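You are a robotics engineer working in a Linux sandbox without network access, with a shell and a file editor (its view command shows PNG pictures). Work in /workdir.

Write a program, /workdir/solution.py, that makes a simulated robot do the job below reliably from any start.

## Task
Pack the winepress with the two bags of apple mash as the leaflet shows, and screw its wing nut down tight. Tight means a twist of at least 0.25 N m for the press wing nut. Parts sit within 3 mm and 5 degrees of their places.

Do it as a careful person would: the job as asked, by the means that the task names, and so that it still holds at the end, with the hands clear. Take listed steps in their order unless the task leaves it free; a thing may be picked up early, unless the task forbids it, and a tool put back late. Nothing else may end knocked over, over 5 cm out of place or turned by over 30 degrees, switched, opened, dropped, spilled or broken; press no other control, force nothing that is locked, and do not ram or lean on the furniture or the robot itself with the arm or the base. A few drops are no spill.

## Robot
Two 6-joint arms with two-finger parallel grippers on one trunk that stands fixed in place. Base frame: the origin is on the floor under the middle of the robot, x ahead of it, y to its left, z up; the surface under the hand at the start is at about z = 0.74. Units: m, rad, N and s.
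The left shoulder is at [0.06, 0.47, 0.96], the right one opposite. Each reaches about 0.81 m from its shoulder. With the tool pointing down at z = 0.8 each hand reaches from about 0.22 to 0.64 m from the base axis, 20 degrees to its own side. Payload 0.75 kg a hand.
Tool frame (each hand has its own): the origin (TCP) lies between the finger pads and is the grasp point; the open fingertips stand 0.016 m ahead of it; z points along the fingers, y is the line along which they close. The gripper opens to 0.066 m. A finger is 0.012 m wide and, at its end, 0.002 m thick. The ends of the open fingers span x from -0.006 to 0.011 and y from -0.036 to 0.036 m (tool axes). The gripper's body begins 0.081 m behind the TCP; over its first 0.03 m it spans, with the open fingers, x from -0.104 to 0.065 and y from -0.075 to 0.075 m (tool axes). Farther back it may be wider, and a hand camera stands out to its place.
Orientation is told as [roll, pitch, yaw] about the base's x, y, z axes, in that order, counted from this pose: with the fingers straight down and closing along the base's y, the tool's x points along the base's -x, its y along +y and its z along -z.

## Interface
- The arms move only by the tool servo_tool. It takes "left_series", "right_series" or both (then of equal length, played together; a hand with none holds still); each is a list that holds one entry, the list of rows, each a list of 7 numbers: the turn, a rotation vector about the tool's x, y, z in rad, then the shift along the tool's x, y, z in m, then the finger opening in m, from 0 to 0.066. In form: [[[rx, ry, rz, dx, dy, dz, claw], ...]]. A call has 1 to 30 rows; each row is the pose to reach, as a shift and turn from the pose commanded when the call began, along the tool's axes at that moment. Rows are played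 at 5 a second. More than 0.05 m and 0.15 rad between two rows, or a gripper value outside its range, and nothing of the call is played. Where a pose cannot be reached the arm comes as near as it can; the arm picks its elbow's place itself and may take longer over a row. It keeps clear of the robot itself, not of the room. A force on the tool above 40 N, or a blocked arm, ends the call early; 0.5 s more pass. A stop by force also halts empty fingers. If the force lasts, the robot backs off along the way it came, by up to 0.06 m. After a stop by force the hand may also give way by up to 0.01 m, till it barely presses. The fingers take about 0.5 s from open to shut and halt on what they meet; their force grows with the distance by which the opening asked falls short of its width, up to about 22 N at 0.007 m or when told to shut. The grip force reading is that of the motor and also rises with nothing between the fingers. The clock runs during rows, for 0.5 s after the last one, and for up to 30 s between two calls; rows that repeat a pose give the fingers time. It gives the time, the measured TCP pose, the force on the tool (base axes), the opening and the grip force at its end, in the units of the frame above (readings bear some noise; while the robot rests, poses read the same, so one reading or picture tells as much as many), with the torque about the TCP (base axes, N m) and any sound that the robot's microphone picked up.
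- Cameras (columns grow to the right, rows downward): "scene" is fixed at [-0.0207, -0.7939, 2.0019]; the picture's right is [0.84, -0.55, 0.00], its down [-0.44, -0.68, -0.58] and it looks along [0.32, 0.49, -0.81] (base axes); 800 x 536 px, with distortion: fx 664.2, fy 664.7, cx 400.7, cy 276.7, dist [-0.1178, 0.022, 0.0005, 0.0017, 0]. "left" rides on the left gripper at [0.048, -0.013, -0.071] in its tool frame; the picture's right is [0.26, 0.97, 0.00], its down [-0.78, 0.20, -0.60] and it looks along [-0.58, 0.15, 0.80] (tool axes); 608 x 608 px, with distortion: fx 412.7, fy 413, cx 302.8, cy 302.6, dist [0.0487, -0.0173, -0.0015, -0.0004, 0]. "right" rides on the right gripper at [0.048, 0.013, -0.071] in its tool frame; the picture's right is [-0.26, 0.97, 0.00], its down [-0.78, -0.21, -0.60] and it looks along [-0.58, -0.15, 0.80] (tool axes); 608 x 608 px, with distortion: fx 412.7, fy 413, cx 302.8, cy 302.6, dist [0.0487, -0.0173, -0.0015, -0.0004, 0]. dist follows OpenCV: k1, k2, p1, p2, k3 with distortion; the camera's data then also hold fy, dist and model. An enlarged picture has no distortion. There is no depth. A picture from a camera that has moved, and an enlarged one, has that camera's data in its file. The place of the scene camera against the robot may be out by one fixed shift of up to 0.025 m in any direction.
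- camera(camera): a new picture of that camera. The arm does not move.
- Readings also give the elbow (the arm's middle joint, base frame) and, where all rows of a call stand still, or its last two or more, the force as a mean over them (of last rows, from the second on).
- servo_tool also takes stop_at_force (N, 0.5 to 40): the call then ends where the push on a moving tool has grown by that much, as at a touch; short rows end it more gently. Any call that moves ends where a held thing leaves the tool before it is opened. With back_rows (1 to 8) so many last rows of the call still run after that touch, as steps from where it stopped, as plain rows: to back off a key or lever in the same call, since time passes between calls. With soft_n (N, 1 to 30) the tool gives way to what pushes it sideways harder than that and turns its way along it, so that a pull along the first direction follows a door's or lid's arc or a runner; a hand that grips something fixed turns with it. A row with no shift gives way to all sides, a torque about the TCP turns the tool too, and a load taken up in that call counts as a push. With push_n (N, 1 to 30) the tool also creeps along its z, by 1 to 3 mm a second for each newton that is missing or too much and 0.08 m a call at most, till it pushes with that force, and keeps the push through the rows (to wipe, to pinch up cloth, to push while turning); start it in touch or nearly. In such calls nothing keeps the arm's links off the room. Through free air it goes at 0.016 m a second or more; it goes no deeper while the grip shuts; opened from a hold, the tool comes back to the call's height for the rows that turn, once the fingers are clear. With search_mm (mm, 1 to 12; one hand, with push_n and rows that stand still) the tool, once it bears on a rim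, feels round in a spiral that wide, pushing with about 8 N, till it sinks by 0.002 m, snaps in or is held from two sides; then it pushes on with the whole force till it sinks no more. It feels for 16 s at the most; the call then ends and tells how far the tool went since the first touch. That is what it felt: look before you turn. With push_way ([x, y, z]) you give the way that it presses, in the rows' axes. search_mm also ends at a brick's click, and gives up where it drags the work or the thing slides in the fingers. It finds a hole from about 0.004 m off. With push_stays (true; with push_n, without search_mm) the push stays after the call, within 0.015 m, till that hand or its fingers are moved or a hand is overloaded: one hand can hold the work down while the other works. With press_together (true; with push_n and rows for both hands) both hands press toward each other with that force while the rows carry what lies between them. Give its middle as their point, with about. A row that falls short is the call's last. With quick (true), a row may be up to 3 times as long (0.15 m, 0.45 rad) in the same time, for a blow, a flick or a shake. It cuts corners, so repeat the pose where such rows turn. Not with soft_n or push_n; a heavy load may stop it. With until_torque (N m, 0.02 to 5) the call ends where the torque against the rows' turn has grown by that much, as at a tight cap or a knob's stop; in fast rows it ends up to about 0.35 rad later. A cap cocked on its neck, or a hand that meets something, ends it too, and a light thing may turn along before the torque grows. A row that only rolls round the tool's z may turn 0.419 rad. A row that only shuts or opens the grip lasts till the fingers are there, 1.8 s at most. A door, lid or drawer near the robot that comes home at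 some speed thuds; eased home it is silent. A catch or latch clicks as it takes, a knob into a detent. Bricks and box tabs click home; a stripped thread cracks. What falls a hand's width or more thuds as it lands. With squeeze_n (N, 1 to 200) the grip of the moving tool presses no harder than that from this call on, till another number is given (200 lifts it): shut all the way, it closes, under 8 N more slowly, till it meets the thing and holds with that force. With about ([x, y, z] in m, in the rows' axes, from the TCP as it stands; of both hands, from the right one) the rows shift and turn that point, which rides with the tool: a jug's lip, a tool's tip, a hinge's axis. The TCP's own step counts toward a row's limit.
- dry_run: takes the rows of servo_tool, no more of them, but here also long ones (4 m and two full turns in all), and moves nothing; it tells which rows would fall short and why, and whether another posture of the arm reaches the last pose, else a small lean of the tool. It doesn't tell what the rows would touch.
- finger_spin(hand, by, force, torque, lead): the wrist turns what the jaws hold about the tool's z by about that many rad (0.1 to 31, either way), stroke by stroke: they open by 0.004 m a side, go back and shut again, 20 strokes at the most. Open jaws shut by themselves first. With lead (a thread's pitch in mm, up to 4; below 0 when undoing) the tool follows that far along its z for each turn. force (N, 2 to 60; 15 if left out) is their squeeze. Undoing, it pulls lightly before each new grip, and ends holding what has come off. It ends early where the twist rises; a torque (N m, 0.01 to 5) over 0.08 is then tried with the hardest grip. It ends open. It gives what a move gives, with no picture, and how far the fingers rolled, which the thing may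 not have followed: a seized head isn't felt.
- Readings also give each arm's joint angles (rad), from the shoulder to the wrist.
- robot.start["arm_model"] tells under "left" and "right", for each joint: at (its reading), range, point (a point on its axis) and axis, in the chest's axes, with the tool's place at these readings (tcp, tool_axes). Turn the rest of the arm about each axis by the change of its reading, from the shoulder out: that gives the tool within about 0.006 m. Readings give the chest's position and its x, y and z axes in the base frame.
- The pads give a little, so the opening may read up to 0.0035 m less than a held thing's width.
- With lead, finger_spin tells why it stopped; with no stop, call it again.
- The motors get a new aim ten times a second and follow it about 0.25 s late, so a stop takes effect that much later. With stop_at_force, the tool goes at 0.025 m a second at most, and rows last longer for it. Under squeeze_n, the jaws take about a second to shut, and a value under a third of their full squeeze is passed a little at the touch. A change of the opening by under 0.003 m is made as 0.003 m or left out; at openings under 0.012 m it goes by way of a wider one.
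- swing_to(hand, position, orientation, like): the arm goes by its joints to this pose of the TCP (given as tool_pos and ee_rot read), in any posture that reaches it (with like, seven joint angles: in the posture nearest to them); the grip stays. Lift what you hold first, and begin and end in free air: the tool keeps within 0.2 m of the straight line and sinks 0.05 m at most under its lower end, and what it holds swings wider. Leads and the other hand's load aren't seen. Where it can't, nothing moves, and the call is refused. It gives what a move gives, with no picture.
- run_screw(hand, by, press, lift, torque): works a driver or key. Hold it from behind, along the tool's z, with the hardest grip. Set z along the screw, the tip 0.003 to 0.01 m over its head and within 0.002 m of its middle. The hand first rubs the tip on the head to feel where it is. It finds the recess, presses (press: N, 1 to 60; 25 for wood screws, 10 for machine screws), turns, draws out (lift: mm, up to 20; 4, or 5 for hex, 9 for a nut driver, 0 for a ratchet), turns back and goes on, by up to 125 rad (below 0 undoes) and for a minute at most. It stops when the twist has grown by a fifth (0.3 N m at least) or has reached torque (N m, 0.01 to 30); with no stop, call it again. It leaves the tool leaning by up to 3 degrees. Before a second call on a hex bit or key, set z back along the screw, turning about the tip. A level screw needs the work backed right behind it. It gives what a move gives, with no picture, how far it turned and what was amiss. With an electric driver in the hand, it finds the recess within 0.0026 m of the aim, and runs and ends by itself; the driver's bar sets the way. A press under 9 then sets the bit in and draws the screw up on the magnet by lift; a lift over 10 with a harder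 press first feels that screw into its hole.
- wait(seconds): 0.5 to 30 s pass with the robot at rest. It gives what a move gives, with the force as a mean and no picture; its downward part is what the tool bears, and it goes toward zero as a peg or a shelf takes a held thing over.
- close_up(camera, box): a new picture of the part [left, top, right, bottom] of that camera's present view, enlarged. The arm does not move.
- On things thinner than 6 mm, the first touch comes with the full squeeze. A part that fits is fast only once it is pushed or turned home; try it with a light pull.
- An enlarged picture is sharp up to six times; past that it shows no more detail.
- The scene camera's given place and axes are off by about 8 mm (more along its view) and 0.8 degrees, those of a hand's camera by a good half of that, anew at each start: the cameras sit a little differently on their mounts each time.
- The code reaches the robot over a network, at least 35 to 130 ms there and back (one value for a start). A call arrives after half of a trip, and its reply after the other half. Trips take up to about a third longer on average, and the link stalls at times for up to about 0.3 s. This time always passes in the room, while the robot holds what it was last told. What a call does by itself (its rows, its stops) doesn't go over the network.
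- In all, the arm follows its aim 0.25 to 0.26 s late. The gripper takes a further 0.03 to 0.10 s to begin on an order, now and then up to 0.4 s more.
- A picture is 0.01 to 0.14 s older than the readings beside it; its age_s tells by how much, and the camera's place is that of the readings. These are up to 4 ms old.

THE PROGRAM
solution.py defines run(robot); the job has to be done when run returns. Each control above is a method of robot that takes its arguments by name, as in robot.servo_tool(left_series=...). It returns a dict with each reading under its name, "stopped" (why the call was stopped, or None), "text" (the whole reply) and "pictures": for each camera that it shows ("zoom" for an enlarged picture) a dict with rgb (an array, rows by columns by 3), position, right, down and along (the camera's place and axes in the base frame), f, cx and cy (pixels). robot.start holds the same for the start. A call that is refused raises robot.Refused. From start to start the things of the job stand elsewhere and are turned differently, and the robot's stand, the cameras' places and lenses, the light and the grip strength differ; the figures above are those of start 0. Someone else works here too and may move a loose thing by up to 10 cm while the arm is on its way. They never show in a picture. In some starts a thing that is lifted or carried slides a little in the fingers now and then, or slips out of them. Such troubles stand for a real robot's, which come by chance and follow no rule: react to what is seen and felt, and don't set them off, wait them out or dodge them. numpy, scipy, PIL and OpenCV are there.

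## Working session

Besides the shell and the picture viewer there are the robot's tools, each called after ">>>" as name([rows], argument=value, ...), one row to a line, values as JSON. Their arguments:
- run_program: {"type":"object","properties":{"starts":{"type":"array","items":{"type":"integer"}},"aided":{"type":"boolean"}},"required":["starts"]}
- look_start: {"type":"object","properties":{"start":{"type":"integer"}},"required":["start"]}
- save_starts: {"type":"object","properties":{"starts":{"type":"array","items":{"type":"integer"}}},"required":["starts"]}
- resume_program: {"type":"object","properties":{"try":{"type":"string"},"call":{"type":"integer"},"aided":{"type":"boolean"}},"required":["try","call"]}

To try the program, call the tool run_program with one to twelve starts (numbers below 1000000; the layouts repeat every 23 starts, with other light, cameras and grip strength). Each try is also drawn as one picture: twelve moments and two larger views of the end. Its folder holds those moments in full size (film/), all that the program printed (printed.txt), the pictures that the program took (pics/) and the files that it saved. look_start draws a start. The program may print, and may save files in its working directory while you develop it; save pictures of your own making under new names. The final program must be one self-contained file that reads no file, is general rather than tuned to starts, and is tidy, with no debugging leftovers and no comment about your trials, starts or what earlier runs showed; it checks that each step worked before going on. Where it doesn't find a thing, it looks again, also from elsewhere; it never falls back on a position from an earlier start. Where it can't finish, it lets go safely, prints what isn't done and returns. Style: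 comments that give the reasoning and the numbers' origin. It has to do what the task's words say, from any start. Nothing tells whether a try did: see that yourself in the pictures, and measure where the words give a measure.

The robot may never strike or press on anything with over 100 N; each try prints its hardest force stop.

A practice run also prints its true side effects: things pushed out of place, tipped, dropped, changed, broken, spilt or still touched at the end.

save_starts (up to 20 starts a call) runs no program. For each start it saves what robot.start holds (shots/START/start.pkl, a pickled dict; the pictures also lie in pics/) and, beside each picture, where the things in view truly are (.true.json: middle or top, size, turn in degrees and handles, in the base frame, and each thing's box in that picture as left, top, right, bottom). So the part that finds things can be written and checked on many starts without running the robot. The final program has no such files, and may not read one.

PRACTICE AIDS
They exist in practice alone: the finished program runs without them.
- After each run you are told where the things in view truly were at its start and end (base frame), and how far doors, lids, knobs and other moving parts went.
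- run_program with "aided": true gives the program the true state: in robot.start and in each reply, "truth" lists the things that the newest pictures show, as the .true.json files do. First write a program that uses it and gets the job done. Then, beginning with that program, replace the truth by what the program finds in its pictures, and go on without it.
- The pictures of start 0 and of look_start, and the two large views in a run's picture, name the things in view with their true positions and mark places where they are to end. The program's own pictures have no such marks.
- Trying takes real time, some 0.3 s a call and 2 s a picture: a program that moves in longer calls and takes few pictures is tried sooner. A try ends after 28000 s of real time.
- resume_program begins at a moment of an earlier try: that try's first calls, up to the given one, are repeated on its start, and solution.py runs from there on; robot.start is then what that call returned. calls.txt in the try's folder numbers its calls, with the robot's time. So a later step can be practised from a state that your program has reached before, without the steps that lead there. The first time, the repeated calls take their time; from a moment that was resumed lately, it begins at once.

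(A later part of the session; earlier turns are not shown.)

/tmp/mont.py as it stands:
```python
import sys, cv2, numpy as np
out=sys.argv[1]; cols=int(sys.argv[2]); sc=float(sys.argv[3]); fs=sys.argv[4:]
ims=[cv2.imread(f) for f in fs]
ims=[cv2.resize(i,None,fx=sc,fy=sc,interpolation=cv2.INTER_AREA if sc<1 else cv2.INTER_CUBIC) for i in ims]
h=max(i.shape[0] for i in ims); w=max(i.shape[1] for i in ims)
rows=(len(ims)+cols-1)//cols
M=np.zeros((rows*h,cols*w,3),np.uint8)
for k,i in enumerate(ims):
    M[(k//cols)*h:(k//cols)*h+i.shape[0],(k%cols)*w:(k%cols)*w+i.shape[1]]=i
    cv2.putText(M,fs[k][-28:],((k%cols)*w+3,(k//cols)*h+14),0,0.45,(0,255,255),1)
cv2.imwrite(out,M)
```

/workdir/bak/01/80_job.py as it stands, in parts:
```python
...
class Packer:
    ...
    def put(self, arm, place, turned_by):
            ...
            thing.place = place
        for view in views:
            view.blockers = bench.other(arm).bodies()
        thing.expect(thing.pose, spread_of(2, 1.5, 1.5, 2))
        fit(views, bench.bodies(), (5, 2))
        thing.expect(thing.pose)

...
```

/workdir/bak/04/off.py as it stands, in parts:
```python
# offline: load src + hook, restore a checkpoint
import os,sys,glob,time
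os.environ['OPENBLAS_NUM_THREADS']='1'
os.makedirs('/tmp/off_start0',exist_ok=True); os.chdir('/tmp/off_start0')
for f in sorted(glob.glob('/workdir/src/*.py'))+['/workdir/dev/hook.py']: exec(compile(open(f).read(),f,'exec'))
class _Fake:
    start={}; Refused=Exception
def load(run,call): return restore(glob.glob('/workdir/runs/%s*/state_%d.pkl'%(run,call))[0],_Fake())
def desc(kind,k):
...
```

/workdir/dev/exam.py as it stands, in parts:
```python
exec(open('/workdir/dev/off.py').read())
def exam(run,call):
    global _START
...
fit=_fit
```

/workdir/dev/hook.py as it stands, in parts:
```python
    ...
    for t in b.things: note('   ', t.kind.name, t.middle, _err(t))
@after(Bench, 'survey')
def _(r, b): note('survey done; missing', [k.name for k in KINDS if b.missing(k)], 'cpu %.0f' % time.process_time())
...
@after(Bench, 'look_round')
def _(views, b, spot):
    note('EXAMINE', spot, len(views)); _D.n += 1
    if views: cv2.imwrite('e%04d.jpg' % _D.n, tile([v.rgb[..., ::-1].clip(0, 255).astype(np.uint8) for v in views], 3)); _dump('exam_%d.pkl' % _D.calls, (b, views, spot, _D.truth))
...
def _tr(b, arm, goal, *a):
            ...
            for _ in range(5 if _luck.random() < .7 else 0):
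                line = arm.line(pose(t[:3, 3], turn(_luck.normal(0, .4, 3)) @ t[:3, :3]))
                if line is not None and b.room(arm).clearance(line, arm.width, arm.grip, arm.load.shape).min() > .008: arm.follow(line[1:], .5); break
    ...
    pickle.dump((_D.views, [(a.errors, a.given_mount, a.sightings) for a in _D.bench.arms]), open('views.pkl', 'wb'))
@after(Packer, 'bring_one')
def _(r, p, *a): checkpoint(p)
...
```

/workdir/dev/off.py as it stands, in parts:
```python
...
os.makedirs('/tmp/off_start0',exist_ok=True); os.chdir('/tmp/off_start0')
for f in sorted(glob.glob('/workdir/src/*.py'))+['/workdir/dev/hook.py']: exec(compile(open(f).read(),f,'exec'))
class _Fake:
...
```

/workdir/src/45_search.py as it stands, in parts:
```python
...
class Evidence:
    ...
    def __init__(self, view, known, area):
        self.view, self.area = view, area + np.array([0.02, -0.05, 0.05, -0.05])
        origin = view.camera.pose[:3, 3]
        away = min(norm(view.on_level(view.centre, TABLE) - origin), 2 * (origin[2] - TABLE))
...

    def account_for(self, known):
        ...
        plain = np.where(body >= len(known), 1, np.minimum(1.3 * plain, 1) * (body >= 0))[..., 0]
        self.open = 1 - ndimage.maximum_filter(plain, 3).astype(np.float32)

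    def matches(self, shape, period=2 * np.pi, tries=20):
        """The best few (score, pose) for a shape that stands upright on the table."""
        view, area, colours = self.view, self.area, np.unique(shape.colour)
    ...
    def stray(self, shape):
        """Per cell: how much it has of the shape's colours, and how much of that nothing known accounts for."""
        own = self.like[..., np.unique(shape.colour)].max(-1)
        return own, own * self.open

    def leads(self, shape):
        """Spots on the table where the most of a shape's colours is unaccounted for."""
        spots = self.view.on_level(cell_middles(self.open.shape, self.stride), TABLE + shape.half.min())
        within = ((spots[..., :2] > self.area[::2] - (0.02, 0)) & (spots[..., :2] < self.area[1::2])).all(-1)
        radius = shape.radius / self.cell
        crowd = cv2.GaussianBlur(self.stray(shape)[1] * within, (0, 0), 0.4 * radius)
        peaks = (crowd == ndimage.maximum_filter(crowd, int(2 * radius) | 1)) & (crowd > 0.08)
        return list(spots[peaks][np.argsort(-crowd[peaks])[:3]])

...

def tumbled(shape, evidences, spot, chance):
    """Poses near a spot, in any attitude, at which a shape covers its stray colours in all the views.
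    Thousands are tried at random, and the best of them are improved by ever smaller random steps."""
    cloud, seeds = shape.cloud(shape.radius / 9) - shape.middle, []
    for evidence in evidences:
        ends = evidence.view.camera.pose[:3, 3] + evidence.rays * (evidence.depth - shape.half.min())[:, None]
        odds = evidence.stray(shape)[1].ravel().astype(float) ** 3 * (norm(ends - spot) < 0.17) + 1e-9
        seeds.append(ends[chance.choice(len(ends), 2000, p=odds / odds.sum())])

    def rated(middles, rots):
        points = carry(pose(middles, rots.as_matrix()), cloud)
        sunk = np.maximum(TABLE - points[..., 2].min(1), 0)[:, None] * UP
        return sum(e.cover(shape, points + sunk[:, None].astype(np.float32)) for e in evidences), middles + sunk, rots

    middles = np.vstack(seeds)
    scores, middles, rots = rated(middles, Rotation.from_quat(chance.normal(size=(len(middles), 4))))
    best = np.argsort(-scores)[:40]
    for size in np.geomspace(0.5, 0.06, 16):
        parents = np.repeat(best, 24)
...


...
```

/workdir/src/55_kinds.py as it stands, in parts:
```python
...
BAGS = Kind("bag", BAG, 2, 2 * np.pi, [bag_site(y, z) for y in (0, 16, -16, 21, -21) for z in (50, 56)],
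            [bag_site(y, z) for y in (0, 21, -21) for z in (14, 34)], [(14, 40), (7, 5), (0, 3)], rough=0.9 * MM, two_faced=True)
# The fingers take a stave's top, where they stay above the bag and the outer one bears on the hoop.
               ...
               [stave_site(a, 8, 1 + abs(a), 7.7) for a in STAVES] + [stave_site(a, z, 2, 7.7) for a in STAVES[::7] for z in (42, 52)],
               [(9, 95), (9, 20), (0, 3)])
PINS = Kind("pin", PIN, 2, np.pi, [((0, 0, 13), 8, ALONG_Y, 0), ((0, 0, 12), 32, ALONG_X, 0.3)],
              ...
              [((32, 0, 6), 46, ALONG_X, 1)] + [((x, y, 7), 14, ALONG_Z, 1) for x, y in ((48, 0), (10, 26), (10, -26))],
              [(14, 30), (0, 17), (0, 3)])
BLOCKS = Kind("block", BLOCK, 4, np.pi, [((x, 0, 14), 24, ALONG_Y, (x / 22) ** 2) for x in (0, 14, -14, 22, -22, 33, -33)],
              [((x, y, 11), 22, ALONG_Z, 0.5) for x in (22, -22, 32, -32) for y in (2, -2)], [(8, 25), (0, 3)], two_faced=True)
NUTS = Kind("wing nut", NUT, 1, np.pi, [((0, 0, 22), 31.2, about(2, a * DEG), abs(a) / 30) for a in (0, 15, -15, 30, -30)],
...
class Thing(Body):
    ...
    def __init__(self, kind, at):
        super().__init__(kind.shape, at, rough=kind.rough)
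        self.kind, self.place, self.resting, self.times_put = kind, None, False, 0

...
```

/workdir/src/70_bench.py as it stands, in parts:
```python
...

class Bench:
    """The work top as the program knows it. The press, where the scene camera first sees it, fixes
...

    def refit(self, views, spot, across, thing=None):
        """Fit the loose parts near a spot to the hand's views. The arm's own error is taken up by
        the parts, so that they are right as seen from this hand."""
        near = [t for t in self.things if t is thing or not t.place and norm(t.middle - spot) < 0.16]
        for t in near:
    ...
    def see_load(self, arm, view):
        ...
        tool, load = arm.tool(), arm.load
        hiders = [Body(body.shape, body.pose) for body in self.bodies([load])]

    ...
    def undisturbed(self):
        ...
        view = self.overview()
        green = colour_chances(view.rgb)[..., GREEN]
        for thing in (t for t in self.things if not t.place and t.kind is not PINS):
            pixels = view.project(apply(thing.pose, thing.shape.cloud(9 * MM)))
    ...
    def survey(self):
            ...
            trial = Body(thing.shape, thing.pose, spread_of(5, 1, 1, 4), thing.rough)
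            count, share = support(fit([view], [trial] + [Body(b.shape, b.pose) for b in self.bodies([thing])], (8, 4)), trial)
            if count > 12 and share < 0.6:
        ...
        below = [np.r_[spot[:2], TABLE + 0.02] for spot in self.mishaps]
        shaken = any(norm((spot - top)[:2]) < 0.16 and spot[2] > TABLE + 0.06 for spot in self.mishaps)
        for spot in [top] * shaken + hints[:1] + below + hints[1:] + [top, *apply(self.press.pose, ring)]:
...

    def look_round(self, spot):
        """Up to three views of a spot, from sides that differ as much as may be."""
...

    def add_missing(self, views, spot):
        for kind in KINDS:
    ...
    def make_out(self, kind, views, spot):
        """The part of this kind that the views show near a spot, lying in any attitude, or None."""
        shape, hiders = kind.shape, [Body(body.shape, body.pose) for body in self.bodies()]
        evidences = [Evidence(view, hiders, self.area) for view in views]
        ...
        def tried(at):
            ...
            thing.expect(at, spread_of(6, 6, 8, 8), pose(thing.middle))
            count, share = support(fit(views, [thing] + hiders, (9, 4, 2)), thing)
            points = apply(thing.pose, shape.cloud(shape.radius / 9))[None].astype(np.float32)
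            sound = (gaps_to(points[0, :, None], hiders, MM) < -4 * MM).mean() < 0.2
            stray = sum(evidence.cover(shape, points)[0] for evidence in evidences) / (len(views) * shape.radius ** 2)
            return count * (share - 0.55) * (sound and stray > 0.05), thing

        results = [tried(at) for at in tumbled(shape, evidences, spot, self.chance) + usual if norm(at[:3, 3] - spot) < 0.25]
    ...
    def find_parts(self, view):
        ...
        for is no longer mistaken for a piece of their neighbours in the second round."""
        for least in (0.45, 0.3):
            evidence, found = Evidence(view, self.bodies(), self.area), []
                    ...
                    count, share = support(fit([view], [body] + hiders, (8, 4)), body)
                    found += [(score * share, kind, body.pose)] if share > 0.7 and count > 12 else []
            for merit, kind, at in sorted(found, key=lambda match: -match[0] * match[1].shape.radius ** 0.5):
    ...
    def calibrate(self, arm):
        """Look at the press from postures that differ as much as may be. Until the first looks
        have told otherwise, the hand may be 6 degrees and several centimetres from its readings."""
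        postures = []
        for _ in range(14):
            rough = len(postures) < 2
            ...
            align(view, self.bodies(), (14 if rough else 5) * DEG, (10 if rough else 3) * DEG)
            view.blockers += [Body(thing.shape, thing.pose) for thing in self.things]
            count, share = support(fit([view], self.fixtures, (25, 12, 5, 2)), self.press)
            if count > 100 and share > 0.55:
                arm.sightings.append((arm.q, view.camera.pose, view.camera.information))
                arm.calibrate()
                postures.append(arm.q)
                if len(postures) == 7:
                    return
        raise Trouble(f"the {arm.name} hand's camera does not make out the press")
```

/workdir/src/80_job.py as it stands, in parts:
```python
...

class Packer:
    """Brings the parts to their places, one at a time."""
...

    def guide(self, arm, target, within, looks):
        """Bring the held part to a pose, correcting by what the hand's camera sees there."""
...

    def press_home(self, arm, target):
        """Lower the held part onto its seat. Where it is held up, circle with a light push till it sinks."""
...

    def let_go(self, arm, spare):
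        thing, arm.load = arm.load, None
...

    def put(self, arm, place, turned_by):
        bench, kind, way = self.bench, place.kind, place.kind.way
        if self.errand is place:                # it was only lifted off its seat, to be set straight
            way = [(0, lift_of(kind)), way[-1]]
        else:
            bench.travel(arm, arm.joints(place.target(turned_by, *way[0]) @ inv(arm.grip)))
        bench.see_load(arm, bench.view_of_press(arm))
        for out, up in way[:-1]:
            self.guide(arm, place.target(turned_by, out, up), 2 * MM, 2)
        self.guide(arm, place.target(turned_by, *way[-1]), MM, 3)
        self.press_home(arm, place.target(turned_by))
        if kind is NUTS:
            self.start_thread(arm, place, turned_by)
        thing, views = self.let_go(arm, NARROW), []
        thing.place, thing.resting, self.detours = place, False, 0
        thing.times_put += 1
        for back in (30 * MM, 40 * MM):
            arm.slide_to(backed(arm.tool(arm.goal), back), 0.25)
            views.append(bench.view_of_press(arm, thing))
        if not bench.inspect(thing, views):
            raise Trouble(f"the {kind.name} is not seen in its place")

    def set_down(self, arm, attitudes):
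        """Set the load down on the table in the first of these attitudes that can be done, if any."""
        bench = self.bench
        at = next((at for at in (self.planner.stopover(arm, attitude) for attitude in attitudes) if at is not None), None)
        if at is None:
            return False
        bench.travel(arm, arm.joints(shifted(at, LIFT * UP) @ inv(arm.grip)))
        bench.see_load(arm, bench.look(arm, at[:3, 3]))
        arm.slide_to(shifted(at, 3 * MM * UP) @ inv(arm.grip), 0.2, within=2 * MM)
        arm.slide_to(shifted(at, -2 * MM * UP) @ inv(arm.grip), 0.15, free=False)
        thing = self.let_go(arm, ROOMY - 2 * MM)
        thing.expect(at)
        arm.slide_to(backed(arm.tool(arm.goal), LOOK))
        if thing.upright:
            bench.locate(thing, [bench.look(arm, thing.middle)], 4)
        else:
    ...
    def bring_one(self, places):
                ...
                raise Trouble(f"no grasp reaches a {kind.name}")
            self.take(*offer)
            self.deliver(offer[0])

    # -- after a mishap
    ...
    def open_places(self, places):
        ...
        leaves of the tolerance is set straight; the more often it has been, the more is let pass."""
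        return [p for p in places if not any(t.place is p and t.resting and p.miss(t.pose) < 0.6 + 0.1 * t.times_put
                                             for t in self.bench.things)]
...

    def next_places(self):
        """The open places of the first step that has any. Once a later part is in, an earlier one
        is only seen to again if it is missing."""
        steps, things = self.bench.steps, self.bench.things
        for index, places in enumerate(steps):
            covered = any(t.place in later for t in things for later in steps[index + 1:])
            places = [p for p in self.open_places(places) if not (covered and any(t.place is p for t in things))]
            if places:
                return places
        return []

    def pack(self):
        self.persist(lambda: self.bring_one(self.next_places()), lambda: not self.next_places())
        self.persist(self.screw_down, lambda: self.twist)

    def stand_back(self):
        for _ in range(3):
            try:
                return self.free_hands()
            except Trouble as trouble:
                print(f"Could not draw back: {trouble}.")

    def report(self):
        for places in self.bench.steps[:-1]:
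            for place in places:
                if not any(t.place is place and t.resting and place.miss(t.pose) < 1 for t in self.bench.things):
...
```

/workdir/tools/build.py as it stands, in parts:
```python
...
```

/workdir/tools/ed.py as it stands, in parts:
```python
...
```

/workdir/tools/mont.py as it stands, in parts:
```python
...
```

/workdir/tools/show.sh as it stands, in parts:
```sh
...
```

View /tmp/m.jpg

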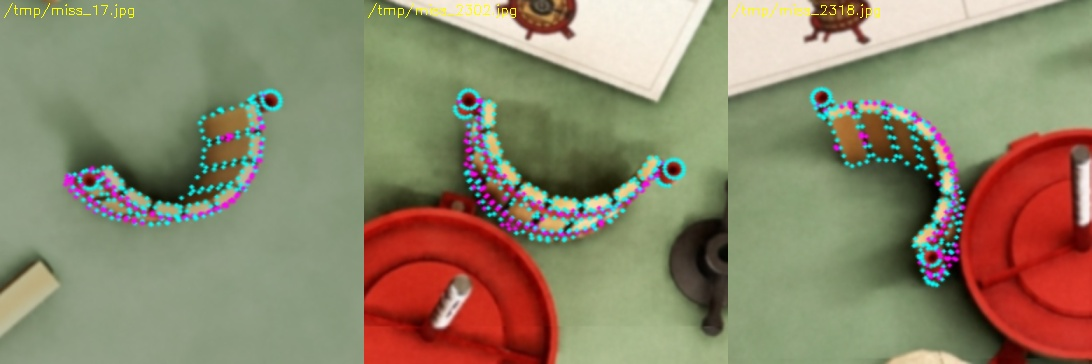

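```bash
cd /workdir; cat > /tmp/e.py <<'E'
import sys; sys.path.insert(0,'/workdir/tools')
from ed import *
sub('70',"for least in (0.45, 0.3):","for least in (0.45, 0.25):")
sub('70',"if share > 0.7 and count > 12 else []","if count * (share - 0.6) > 3 else []")
# search
sub('45','''        self.view, self.area = view, area + np.array([0.02, -0.05, 0.05, -0.05])
''','''        self.view, self.top, self.area = view, area, area + np.array([0.02, -0.05, 0.05, -0.05])
''')
sub('45','''        self.open = 1 - ndimage.maximum_filter(plain, 3).astype(np.float32)
''','''        self.open = 1 - ndimage.maximum_filter(plain, 3).astype(np.float32)
        ends = (view.camera.pose[:3, 3] + rays.reshape(*size, 3) * depth)[..., :2]
        self.on_top = ((ends > self.top[::2]) & (ends < self.top[1::2])).all(-1)
''')
sub('45','''        """Per cell: how much it has of the shape's colours, and how much of that nothing known accounts for."""
        own = self.like[..., np.unique(shape.colour)].max(-1)
        return own, own * self.open
''','''        """Per cell: how much it has of the shape's colours, and how much of that nothing known
        accounts for. Beyond the table there may be any colour."""
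        own = self.like[..., np.unique(shape.colour)].max(-1)
        return own, own * self.open * self.on_top
''')
sub('45','''        within = ((spots[..., :2] > self.area[::2] - (0.02, 0)) & (spots[..., :2] < self.area[1::2])).all(-1)
        radius = shape.radius / self.cell
        crowd = cv2.GaussianBlur(self.stray(shape)[1] * within, (0, 0), 0.4 * radius)
''','''        within = ((spots[..., :2] > self.area[::2] - (0.015, 0)) & (spots[..., :2] < self.area[1::2])).all(-1)
        radius = shape.radius / self.cell
        crowd = cv2.GaussianBlur(self.stray(shape)[1] * within, (0, 0), 0.4 * radius)
''')
cut('45','def tumbled','    def rated','''def tumbled(shape, evidences, spot, chance):
    """Poses near a spot, in any attitude, at which a shape covers its stray colours in all the views.
    Thousands are tried at random, most of them lying on a face of the shape's hull, and the best
    are improved by ever smaller random steps."""
    cloud, hull, seeds = shape.cloud(shape.radius / 9) - shape.middle, ConvexHull(shape.corners - shape.middle), []
    sizes = norm(np.cross(*np.diff(hull.points[hull.simplices], axis=1).swapaxes(0, 1)))
    faces = hull.equations[chance.choice(len(sizes), (len(evidences), 3000), p=sizes / sizes.sum())]
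    for evidence, heights in zip(evidences, -faces[..., 3]):
        origin, rays = evidence.view.camera.pose[:3, 3], evidence.rays
        near = norm(origin + rays * evidence.depth[:, None] - spot) < 0.17
        odds = evidence.stray(shape)[1].ravel().astype(float) ** 3 * near + 1e-9
        cells = chance.choice(len(rays), len(heights), p=odds / odds.sum())
        seeds.append(origin + rays[cells] * (evidence.depth[cells] - heights / np.maximum(-rays[cells, 2], 0.3))[:, None])
    middles = np.vstack(seeds) + chance.normal(0, 0.2 * shape.radius, (faces[..., 0].size, 3)) * (1, 1, 0)
    down = unit(faces[..., :3].reshape(-1, 3) + chance.normal(0, 0.6, middles.shape) * (chance.random((len(middles), 1)) < 0.3))
    level = Rotation.from_quat(np.c_[np.cross(down, -UP) + (1e-9, 0, 0), 1 - down[:, 2]])

''')
sub('45','''    middles = np.vstack(seeds)
    scores, middles, rots = rated(middles, Rotation.from_quat(chance.normal(size=(len(middles), 4))))
''','''    scores, middles, rots = rated(middles, Rotation.from_rotvec(chance.uniform(0, 2 * np.pi, (len(middles), 1)) * UP) * level)
''')
# views
cut('70','    def look_round','    def add_missing','''    def look_round(self, spot, distances):
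        """Up to three views of a spot: from above, and from two sides that differ as much as may be."""
        offers = []
        for arm in self.arms:
            arm.opening = WIDE_OPEN
            options = self.viewpoints(arm, spot, distances, 0.035)
            sides = unit((arm.tool(options) @ arm.mount)[:, :3, 3] - spot)
            steep = sides[:, 2] > min(0.72, np.median(np.r_[sides[:, 2], 0]))
            offers.append((np.sum(sides[:, 2] > 0.72) - 100 * norm(arm.base[:3, 3] - spot), arm, options[steep], sides[steep]))
        _, arm, options, sides = max(offers, key=lambda offer: offer[0])
        self.park(self.other(arm))
        views = []
        for _ in range(min(len(options), 3)):
            used = [unit(view.camera.pose[:3, 3] - spot) for view in views]
            self.travel(arm, options[(np.minimum(norm(sides[:, None] - used).min(1), 0.7) if used else sides[:, 2]).argmax()])
            views.append(self.look(arm, spot))
        return views

    def check_press(self):
        """Measure the parts in the press once more, now from above and with no hand in the way."""
        spot = apply(self.press.pose, (0, 0, 0.13))
        views = self.look_round(spot, (0.19, 0.25))
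        self.inspect_all(views, spot)
        for thing in self.things:
            thing.checked = True

    def inspect_all(self, views, spot):
        seated = [t for t in self.things if t.place]
        for t in seated:
            t.expect(t.pose, spread_of(2, 0.1, 0.1, 2) if t.resting else spread_of(3, 3, 3, 3))
        loosen(views, spot)
        every = fit(views, self.fixtures + seated + [Body(t.shape, t.pose) for t in self.things if not t.place], (6, 3, 1.5))
        for view in views:
            view.camera.expect(view.camera.pose)
        plain = [t for t in seated if support(every, t)[0] > (40 if t.kind is PINS else 120)]
        for t in seated:
            t.expect(t.pose if t in plain else t.guess)
        for t in plain:
            self.inspect(t, views)

    def examine(self, spot):
        """Add the missing parts that lie near a spot."""
        views = self.look_round(spot, (0.24, 0.32))
        if views:
            self.refit(views, spot, 5)
            self.add_missing(views, spot)

''')
sub('70','''class Bench:''','''def loosen(views, spot):
    """Let a fit correct these hand cameras by what the arm's model may be out, a hand's length away."""
    for view in views:
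        view.camera.expect(view.camera.guess, spread_of(1.5, 1.5, 0.3, 0.3), pose(spot))


class Bench:''')
sub('70','''            count, share = support(fit(views, [thing] + hiders, (9, 4, 2)), thing)
''','''            loosen(views, thing.middle)
            count, share = support(fit(views, [thing] + hiders, (9, 4, 2)), thing)
''')
sub('70','''            return count * (share - 0.55) * (sound and stray > 0.05), thing
''','''            for view in views:
                view.camera.expect(view.camera.guess)
            return count * (share - 0.55) * (sound and stray > 0.05), thing
''')
cut('70','''        shaken = any(norm''','    def look_round','''        if any(norm((spot - top)[:2]) < 0.16 and spot[2] > TABLE + 0.06 for spot in self.mishaps):
            self.check_press()
        for spot in hints[:1] + below + hints[1:] + [top, *apply(self.press.pose, ring)]:
            if any(map(self.missing, KINDS)) and all(norm(spot - other) > 0.05 for other in seen):
                self.examine(spot)
                seen.append(spot)
        self.mishaps = []

''')
sub('70','''        green = colour_chances(view.rgb)[..., GREEN]
''','''        # The scene camera's error moves the outlines by some millimetres, so only table well clear of anything counts.
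        green = ndimage.minimum_filter(colour_chances(view.rgb)[..., GREEN], int(12 * view.gain) | 1)
''')
sub('55',"self.kind, self.place, self.resting, self.times_put = kind, None, False, 0","self.kind, self.place, self.times_put = kind, None, 0\n        self.resting = self.checked = False")
sub('55',"[(14, 30), (0, 17), (0, 3)])","[(14, 30), (-1, 18), (-0.5, 4)])")
sub('55',"[(14, 40), (7, 5), (0, 3)]","[(14, 40), (7, 6), (0, 4)]")
sub('55',"[(9, 95), (9, 20), (0, 3)])","[(9, 95), (9, 20), (0, 4)])")
sub('55',"[(8, 25), (0, 3)]","[(8, 25), (0, 4)]")
E
python3 /tmp/e.py; python3 dev/scene_test.py 020 019
```

```text
ns/020_start14 7s []
ns/020_start16 8s []
ns/020_start17 9s []
/020_start2302 6s []
/020_start2307 7s []
/020_start2310 9s []
/020_start2318 7s []
uns/020_start9 7s []
uns/019_start0 7s []
uns/019_start1 8s ['MISS basket half at [0.6  0.31 0.79] yaw 166', 'MISS board at [0.31 0.27 0.75] yaw 40', 'MISS board at [0.43 0.32 0.75] yaw 23']
uns/019_start3 7s []
uns/019_start4 7s []
uns/019_start5 9s []
uns/019_start6 7s []
```

```bash
cd /workdir; head -20 runs/019_start1/log.txt | cut -c1-150; cat > /tmp/a.py <<'E'
import sys; sys.argv=['x']; exec(open('/workdir/dev/scene_test.py').read().split("if __name__")[0])
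s,b,v,T=setup('/workdir/runs/019_start1'); print(table_area(v)); cv2.imwrite('/tmp/m.jpg',cv2.resize(np.hstack([v.rgb[...,::-1],paint(v)]).clip(0,255).astype(np.uint8),None,fx=.42,fy=.42))
E
python3 /tmp/a.py
```

```text
[9 10] survey f34 press [ 0.43 -0.04] 1.2 area [ 0.21  0.93 -0.7   0.61] cpu 7
[9 10]     wing nut [ 0.43 -0.19  0.76] (-2.1 2.5 0.0 | -0.9 t0.0)
[9 10]     bag [0.51 0.12 0.77] (-7.0 -5.9 -0.0 | -1.3 t0.0)
[9 10]     bag [0.32 0.09 0.77] (-0.9 5.8 0.0 | -1.2 t0.0)
[9 10]     board [0.44 0.31 0.75] (-2.7 -13.9 -0.0 | -0.2 t0.0)
[9 10]     board [0.31 0.26 0.76] (-3.2 -12.5 0.0 | -0.9 t0.0)
[9 10]     block [ 0.56 -0.31  0.75] (-5.2 -6.5 0.0 | -1.0 t0.0)
[9 10]     basket half [0.61 0.29 0.79] (-1.8 14.2 -0.0 | -1.0 t0.0)
[9 10]     block [ 0.48 -0.37  0.75] (6.8 4.8 0.0 | -0.8 t0.0)
[9 10]     pin holder [ 0.31 -0.16  0.75] (-0.8 2.4 0.0 | -0.4 t0.0)
[9 10]     block [ 0.3  -0.42  0.75] (-6.9 -5.8 0.0 | -0.4 t0.0)
[9 10]     block [ 0.45 -0.27  0.75] (-2.4 3.4 0.0 | -0.5 t0.0)
[9 10]     basket half [ 0.57 -0.13  0.79] (4.1 1.4 -0.0 | -2.5 t0.0)
[9 10]     pin [ 0.32 -0.19  0.77] (1.5 1.1 0.0 | -0.4 t0.0)
[9 10]     pin [ 0.3  -0.14  0.77] (2.4 0.9 0.0 | -0.4 t0.0)
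[11 18] calib f37 left 87 0.97 res [0.4] j [0. 0. 0. 0. 0. 0.] b [0. 0. 0.] [0. 0. 0.] m [ -0.7   1.6 -11.7] [-0.   0.1  0. ]
[13 20] calib f40 left 137 0.99 res [0.5 0.4] j [0. 0. 0. 0. 0. 0.] b [0. 0. 0.] [0. 0. 0.] m [ -0.7   2.4 -13.6] [ 0.1  0.1 -0.2]
[15 24] calib f41 left 488 0.86 res [0.6 0.4 0.2] j [-0.5  0.6  0.3  5.2  0.6 -1.1] b [-28.  -1.  -1.] [ 0.  -0.1 -0.2] m [ -1.    2.4 -13.5] [ 0.1  0
[18 31] calib f42 left 488 0.81 res [0.9 0.6 0.9 0.8] j [-0.2 -1.3  1.8  4.6  0.3 -0.5] b [-27.  -9.  -1.] [ 0.4 -0.4 -0.1] m [ -1.6   2.2 -13.5] [-0.
[20 35] calib f43 left 511 0.89 res [0.8 0.6 0.9 1.5 1.2] j [-0.4 -0.8  1.4  4.5  0.4 -0.9] b [-25.  -7.  -1.] [ 0.4 -0.7 -0.1] m [ -1.3   2.1 -13.6] 
[ 0.21  0.93 -0.7   0.61]
```

View /tmp/m.jpg

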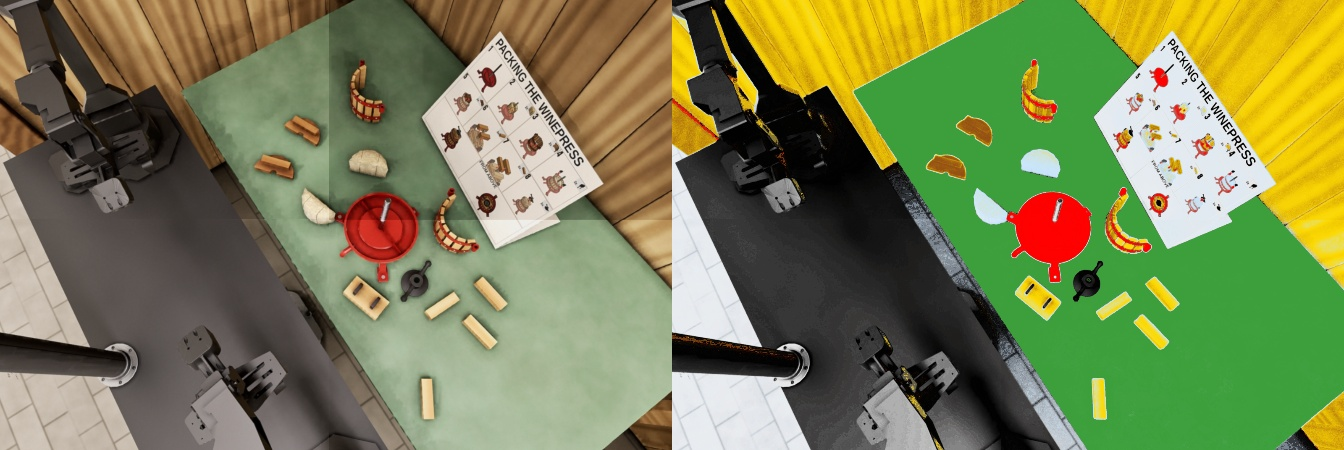

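```bash
cd /workdir; cat > /tmp/e.py <<'E'
import sys; sys.path.insert(0,'/workdir/tools')
from ed import *
sub('70','''        for arm in self.arms:
            self.see_fingers(arm)
            self.calibrate(arm)
            self.park(arm)
''','''        views = [view]
        for arm in self.arms:
            self.see_fingers(arm)
            views += self.calibrate(arm)
            self.park(arm)
        # The hands' views also put the loose parts right, and through them the scene camera.
        self.scene.expect(self.scene.pose, spread_of(10, 15, 1, 1.5), self.press.pose)
        for across in (7, 4):
            self.refit(views, self.press.pose[:3, 3], across, within=1.0)
        self.scene.expect(self.scene.pose)
        self.area = table_area(view)
''')
sub('70',"def refit(self, views, spot, across, thing=None):","def refit(self, views, spot, across, thing=None, within=0.16):")
sub('70',"norm(t.middle - spot) < 0.16]","norm(t.middle - spot) < within]")
sub('70','''several centimetres from its readings."""
        postures = []''','''several centimetres from its readings.
        Returns the views."""
        postures, views = [], []''')
sub('70','''            view.blockers += [Body(thing.shape, thing.pose) for thing in self.things]
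            count, share = support(fit([view], self.fixtures, (25, 12, 5, 2)), self.press)
''','''            count, share = support(fit([view], self.fixtures + self.hiders(self.things), (25, 12, 5, 2)), self.press)
''')
sub('70','''                postures.append(arm.q)
                if len(postures) == 7:
                    return
''','''                postures.append(arm.q)
                views.append(view)
            if len(postures) == 7:
                for q, view in zip(postures, views):
                    view.camera.expect(arm.tool(q) @ arm.mount)
                return views
''')
s=open('/workdir/src/70_bench.py').read()
s=s.replace("self.hiders(self.things)","as_hiders(self.things)")
s=s.replace("[Body(body.shape, body.pose) for body in self.bodies([load])]","as_hiders(self.bodies([load]))")
s=s.replace("[Body(b.shape, b.pose) for b in self.bodies([thing])]","as_hiders(self.bodies([thing]))")
s=s.replace("[Body(t.shape, t.pose) for t in self.things if not t.place]","as_hiders(t for t in self.things if not t.place)")
s=s.replace("[Body(body.shape, body.pose) for body in self.bodies()]","as_hiders(self.bodies())")
s=s.replace('''def loosen(''','''def as_hiders(bodies):
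    return [Body(body.shape, body.pose) for body in bodies]


def loosen(''')
open('/workdir/src/70_bench.py','w').write(s)

cut('80','    def guide','    def press_home','''    def guide(self, arm, target, within):
        """Bring the held part to a pose, correcting once by what the hand's camera sees there."""
        for _ in range(2):
            arm.slide_to(target @ inv(arm.grip), 0.2, within=0.7 * within)
            self.bench.see_load(arm, self.bench.view_of_press(arm))
            if offset(arm.load.shape, arm.load.pose, lined_up(arm.load, target)) < within:
                return

''')
sub('80','''    def let_go(''','''    def centre(self, arm, target):
        """Pressing home leaves a part a millimetre or two off. Ease it a hair off its seat and correct that."""
        load, height = arm.load, arm.load.pose[2, 3] + 1.5 * MM
        for _ in range(4):
            wanted = lined_up(load, target)
            if offset(load.shape, load.pose, wanted) < 0.9 * MM:
                return
            arm.slide_to(shifted(wanted, (height - wanted[2, 3]) * UP) @ inv(arm.grip), 0.15, within=0.7 * MM)
            self.bench.see_load(arm, self.bench.view_of_press(arm))

    def let_go(''')
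sub('80','''class Packer:''','''def lined_up(thing, target):
    """The pose of a part once it is slid and turned to stand over a target; height and tilt stay."""
    now, then = (flat(*apply(at, thing.shape.middle * (1, 1, 0))[:2], 0, yaw_of(at)) for at in (thing.pose, target))
    return then @ inv(now) @ thing.pose


class Packer:''')
cut('80','    def put','    def set_down','''    def put(self, arm, place, turned_by):
        bench, kind, way = self.bench, place.kind, place.kind.way
        if self.errand is place:                # it was only lifted off its seat, to be put in anew
            way = [(0, lift_of(kind)), way[-1]]
        else:
            bench.travel(arm, arm.joints(place.target(turned_by, *way[0]) @ inv(arm.grip)))
        bench.see_load(arm, bench.view_of_press(arm))
        for number, (out, up) in enumerate(way):
            self.guide(arm, place.target(turned_by, out, up), 1.2 * MM if number else 2.5 * MM)
        self.press_home(arm, place.target(turned_by))
        if kind is NUTS:
            self.start_thread(arm, place, turned_by)
        else:
            self.centre(arm, place.target(turned_by))
        self.leave(arm, place)
        self.detours = 0

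    def set_straight(self, arm, k, thing):
        """Slide a part that rests a little off its place."""
        bench, place = self.bench, thing.place
        bench.park(bench.other(arm))
        self.hold(arm, thing, self.grasp(arm, thing, k))
        bench.see_load(arm, bench.view_of_press(arm))
        self.centre(arm, place.target(place.nearest_turn(thing.pose)))
        self.leave(arm, place)

    def leave(self, arm, place):
        thing, views = self.let_go(arm, NARROW), []
        thing.place, thing.resting, thing.checked = place, False, False
        thing.times_put += 1
        for back in (30 * MM, 40 * MM):
            arm.slide_to(backed(arm.tool(arm.goal), back), 0.25)
            views.append(self.bench.view_of_press(arm, thing))
        if not self.bench.inspect(thing, views):
            raise Trouble(f"the {thing.kind.name} is not seen in its place")

''')
sub('80','''            self.take(*offer)
            self.deliver(offer[0])
''','''            arm, _, thing = offer
            if thing.place and thing.resting and thing.place.miss(thing.pose) < 2:
                self.set_straight(*offer)
            else:
                self.take(*offer)
                self.deliver(arm)
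''')
sub('80',"p.miss(t.pose) < 0.6 + 0.1 * t.times_put","p.miss(t.pose) < 0.45 + 0.1 * t.times_put")
cut('80','    def next_places','    def stand_back','''    def next_places(self):
        """The open places of the first step that has any. Once a later part is in, an earlier one
        is only seen to again if it is missing, or a pin, which stays within reach."""
        steps, things = self.bench.steps, self.bench.things
        for index, places in enumerate(steps):
            covered = places[0].kind is not PINS and any(t.place in later for t in things for later in steps[index + 1:])
            places = [p for p in self.open_places(places) if not (covered and any(t.place is p for t in things))]
            if places:
                return places
        return []

    def next_move(self):
        """Bring a part; but when a step seems finished, first check it."""
        places = self.next_places()
        step = next(step for step in self.bench.steps if places[0] in step)
        if any(t.place and not t.checked and t.place not in step for t in self.bench.things):
            self.bench.check_press()
        else:
            self.bring_one(places)

    def pack(self):
        self.persist(self.next_move, lambda: not self.next_places())
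        self.persist(self.screw_down, lambda: self.twist)

''')
# hooks
sub('dev/hook.py',"def _(views, b, spot):\n    note('EXAMINE'","def _(views, b, spot, *a):\n    note('EXAMINE'")
sub('dev/hook.py',"@after(Bench, 'survey')","""@after(Bench, 'set_up')
def _(r, b):
    b.overview(); note('set up; errors', ' '.join(t.kind.name[:3] + _err(t) for t in b.things), 'area', b.area, 'cpu %.0f' % time.process_time())
@after(Packer, 'press_home')
def _(r, p, arm, target): note(' pressed', _dev(arm.load.pose, target, arm.load.shape), 'true', _true_dev(arm.load, target))
@after(Packer, 'centre')
def _(r, p, arm, target): note(' centred', _dev(arm.load.pose, target, arm.load.shape), 'true', _true_dev(arm.load, target))
@after(Packer, 'set_straight')
def _(r, p, *a): note('SET STRAIGHT')
@after(Bench, 'check_press')
def _(r, b): note('CHECKED')
@after(Bench, 'survey')""")
sub('dev/hook.py',"@after(Packer, 'bring_one')","@after(Packer, 'next_move')")
sub('dev/hook.py',"_luck.normal(0, .4, 3)","_luck.normal(0, .2, 3)")
sub('tools/show.sh',"PICK|","PICK|CHECKED|SET STRAIGHT|set up|")
E
python3 /tmp/e.py; grep -n "Body(.*\.pose) for" src/70_bench.py; python3 tools/build.py dev/hook.py; cat > /tmp/a.py <<'E'
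exec(open('/workdir/dev/exam.py').read())
for run,call in (('020_start9',280),('020_start9',286),('020_start9',315),('020_start9',347)):
    b,views,spot=exam(run,call); t0=time.time(); t=b.make_out(BASKETS,views,spot); print(run,call,t and (t.middle,_tru(t.kind,t.middle)),time.time()-t0)
for run,call in (('020_start9',286),('020_start16',539)):
    b,views,spot=exam(run,call); note=print; b.inspect_all(views,spot)
E
python3 /tmp/a.py
```

```text
10:    return [Body(body.shape, body.pose) for body in bodies]
107:        others = [Body(t.shape, arm.tool() @ arm.grip if t is arm.load else t.pose) for t in self.things if t not in seated]
020_start9 280 None 3.1004350185394287
020_start9 286 None 2.984194278717041
020_start9 315 (array([ 0.4 , -0.04,  0.79]), '[0. 1. 0.] tilt 0') 2.7099454402923584
020_start9 347 (array([ 0.4 , -0.04,  0.79]), '[1. 0. 0.] tilt 0') 2.8631668090820312Traceback (most recent call last):
  File "/tmp/a.py", line 5, in <module>
    b,views,spot=exam(run,call); note=print; b.inspect_all(views,spot)
                                             ~~~~~~~~~~~~~^^^^^^^^^^^^
  File "/workdir/src/70_bench.py", line 247, in inspect_all
    self.inspect(t, views)
    ~~~~~~~~~~~~^^^^^^^^^^
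  File "/workdir/dev/hook.py", line 124, in _i
    note('PUT f%d' % _D.n, t.kind.name, t.resting, _sup(t), _dev(t.pose, T, t.shape), 'TRUE', _true_dev(t, T), 'real %.0f' % (time.time() - _D.t0))
                                                   ~~~~^^^
  File "/workdir/dev/hook.py", line 92, in _sup
    def _sup(*b): return '%d %.2f' % support(_D.every, *b)
                                             ^^^^^^^^
AttributeError: type object '_D' has no attribute 'every'
```

```bash
cd /workdir; cat >> dev/exam.py <<'E'
def fit(*a,**k): _D.every=_fit(*a,**k); return _D.every
def diag(b,kind,views,spot,pic=None):
    shape=kind.shape; hid=as_hiders(b.bodies()); ev=[Evidence(v,hid,b.area) for v in views]
    cov=lambda at:np.array([e.cover(shape,apply(at,shape.cloud(shape.radius/9))[None].astype(np.float32))[0] for e in ev])/shape.radius**2
    T=[(_to_world()@true_pose(t)[1],t) for t in _D.truth if KIND.get(t['name']) is shape]
    def tr(at):
        th=Thing(kind,at); th.expect(at,spread_of(6,6,8,8),pose(th.middle)); loosen(views,th.middle); e=fit(views,[th]+hid,(9,4,2)); r='%d %.2f'%support(e,th)+' %s'%cov(th.pose)+' '+_tru(kind,th.middle)
        for v in views: v.camera.expect(v.camera.guess)
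        return r
    for P,t in T: print('true',t['centre'],t.get('tilt'),cov(P),tr(P))
    for at in tumbled(shape,ev,spot,b.chance): print(' cand',apply(at,shape.middle),at[2,:3],cov(at),'->',tr(at))
    if pic: cv2.imwrite(pic,tile([v.rgb[...,::-1].clip(0,255).astype(np.uint8) for v in views]+[cv2.resize(np.dstack([np.clip(255*(1-e.stray(shape)[0]),0,255),255*e.stray(shape)[1],0*e.open]).astype(np.uint8),(608,608)) for e in ev],3))
E
cat > /tmp/a.py <<'E'
exec(open('/workdir/dev/exam.py').read())
b,views,spot=exam('020_start9',280); diag(b,BASKETS,views,spot,'/tmp/m.jpg')
for run,call in (('020_start9',286),('020_start16',539)):
    b,views,spot=exam(run,call); note=print; b.inspect_all(views,spot)
E
python3 /tmp/a.py; python3 tools/mont.py /tmp/m2.jpg 1 0.55 /tmp/m.jpg
```

```text
true [0.422, -0.014, 0.785] 0 [0.1  0.2  0.68] 1042 0.87 [0.11 0.24 0.69] [ 1. -0.  1.] tilt 0
true [0.515, -0.099, 0.841] 0 [-0.09  0.   -0.13] 180 0.82 [-0.08  0.   -0.13] [ 0. -1.  1.] tilt 0
 cand [ 0.39 -0.04  0.79] [ 0.08 -0.11  0.99] [0.2  0.23 0.75] -> 1000 0.47 [0.17 0.17 0.68] [-7.  3.  4.] tilt 0
 cand [ 0.39 -0.04  0.79] [ 0.08  0.08 -0.99] [0.19 0.14 0.83] -> 919 0.45 [0.14 0.08 0.67] [ -8. -10.   5.] tilt 0
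 cand [ 0.37 -0.03  0.82] [ 0.64  0.5  -0.58] [-0.03 -0.05  0.82] -> 657 0.19 [-0.09 -0.07  0.68] [-22.   3.  41.] tilt 0
 cand [ 0.35 -0.04  0.85] [-0.61  0.78  0.11] [-0.09  0.09  0.59] -> 702 0.18 [-0.1   0.08  0.56] [-45.  -7.  59.] tilt 0
 cand [ 0.43 -0.04  0.79] [-0.08 -0.09 -0.99] [-0.11  0.15  0.55] -> 749 0.18 [-0.15  0.02  0.46] [35. -2.  9.] tilt 0
 cand [ 0.44 -0.08  0.79] [-0.26  0.03 -0.97] [-0.01  0.2   0.37] -> 582 0.21 [-0.06  0.18  0.36] [ 46. -41.  10.] tilt 0
 cand [ 0.43 -0.05  0.79] [ 0.05 -0.03 -1.  ] [-0.41  0.24  0.69] -> 858 0.18 [-0.43  0.21  0.57] [30. -8.  6.] tilt 0
 cand [ 0.45 -0.08  0.8 ] [-0.21 -0.18  0.96] [0.05 0.09 0.35] -> 669 0.18 [-0.    0.06  0.33] [ 50. -40.  16.] tilt 0
PUT f0 basket half True 1269 0.82 <-0.7 -0.8 0.0 | 0.0 -0.0 0.0> TRUE <-0.5 -1.0 0.0 | 0.0> real 4
PUT f0 basket half True 341 0.79 <1.1 0.7 0.0 | 0.0 -0.0 0.3> TRUE <0.5 1.0 0.0 | 0.0> real 5
PUT f0 basket half True 919 0.80 <-1.2 -0.2 0.0 | -0.0 -0.0 0.3> TRUE <-1.5 -0.0 0.0 | 0.0> real 6
PUT f0 pin True 59 0.86 <1.5 0.8 0.0 | 0.0 -0.0 1.2> TRUE <1.0 0.5 0.0 | 1.0> real 6
PUT f0 pin True 63 0.94 <-1.1 -0.9 0.0 | -0.0 -0.0 1.1> TRUE <-1.0 -0.5 0.0 | 1.0> real 7
```

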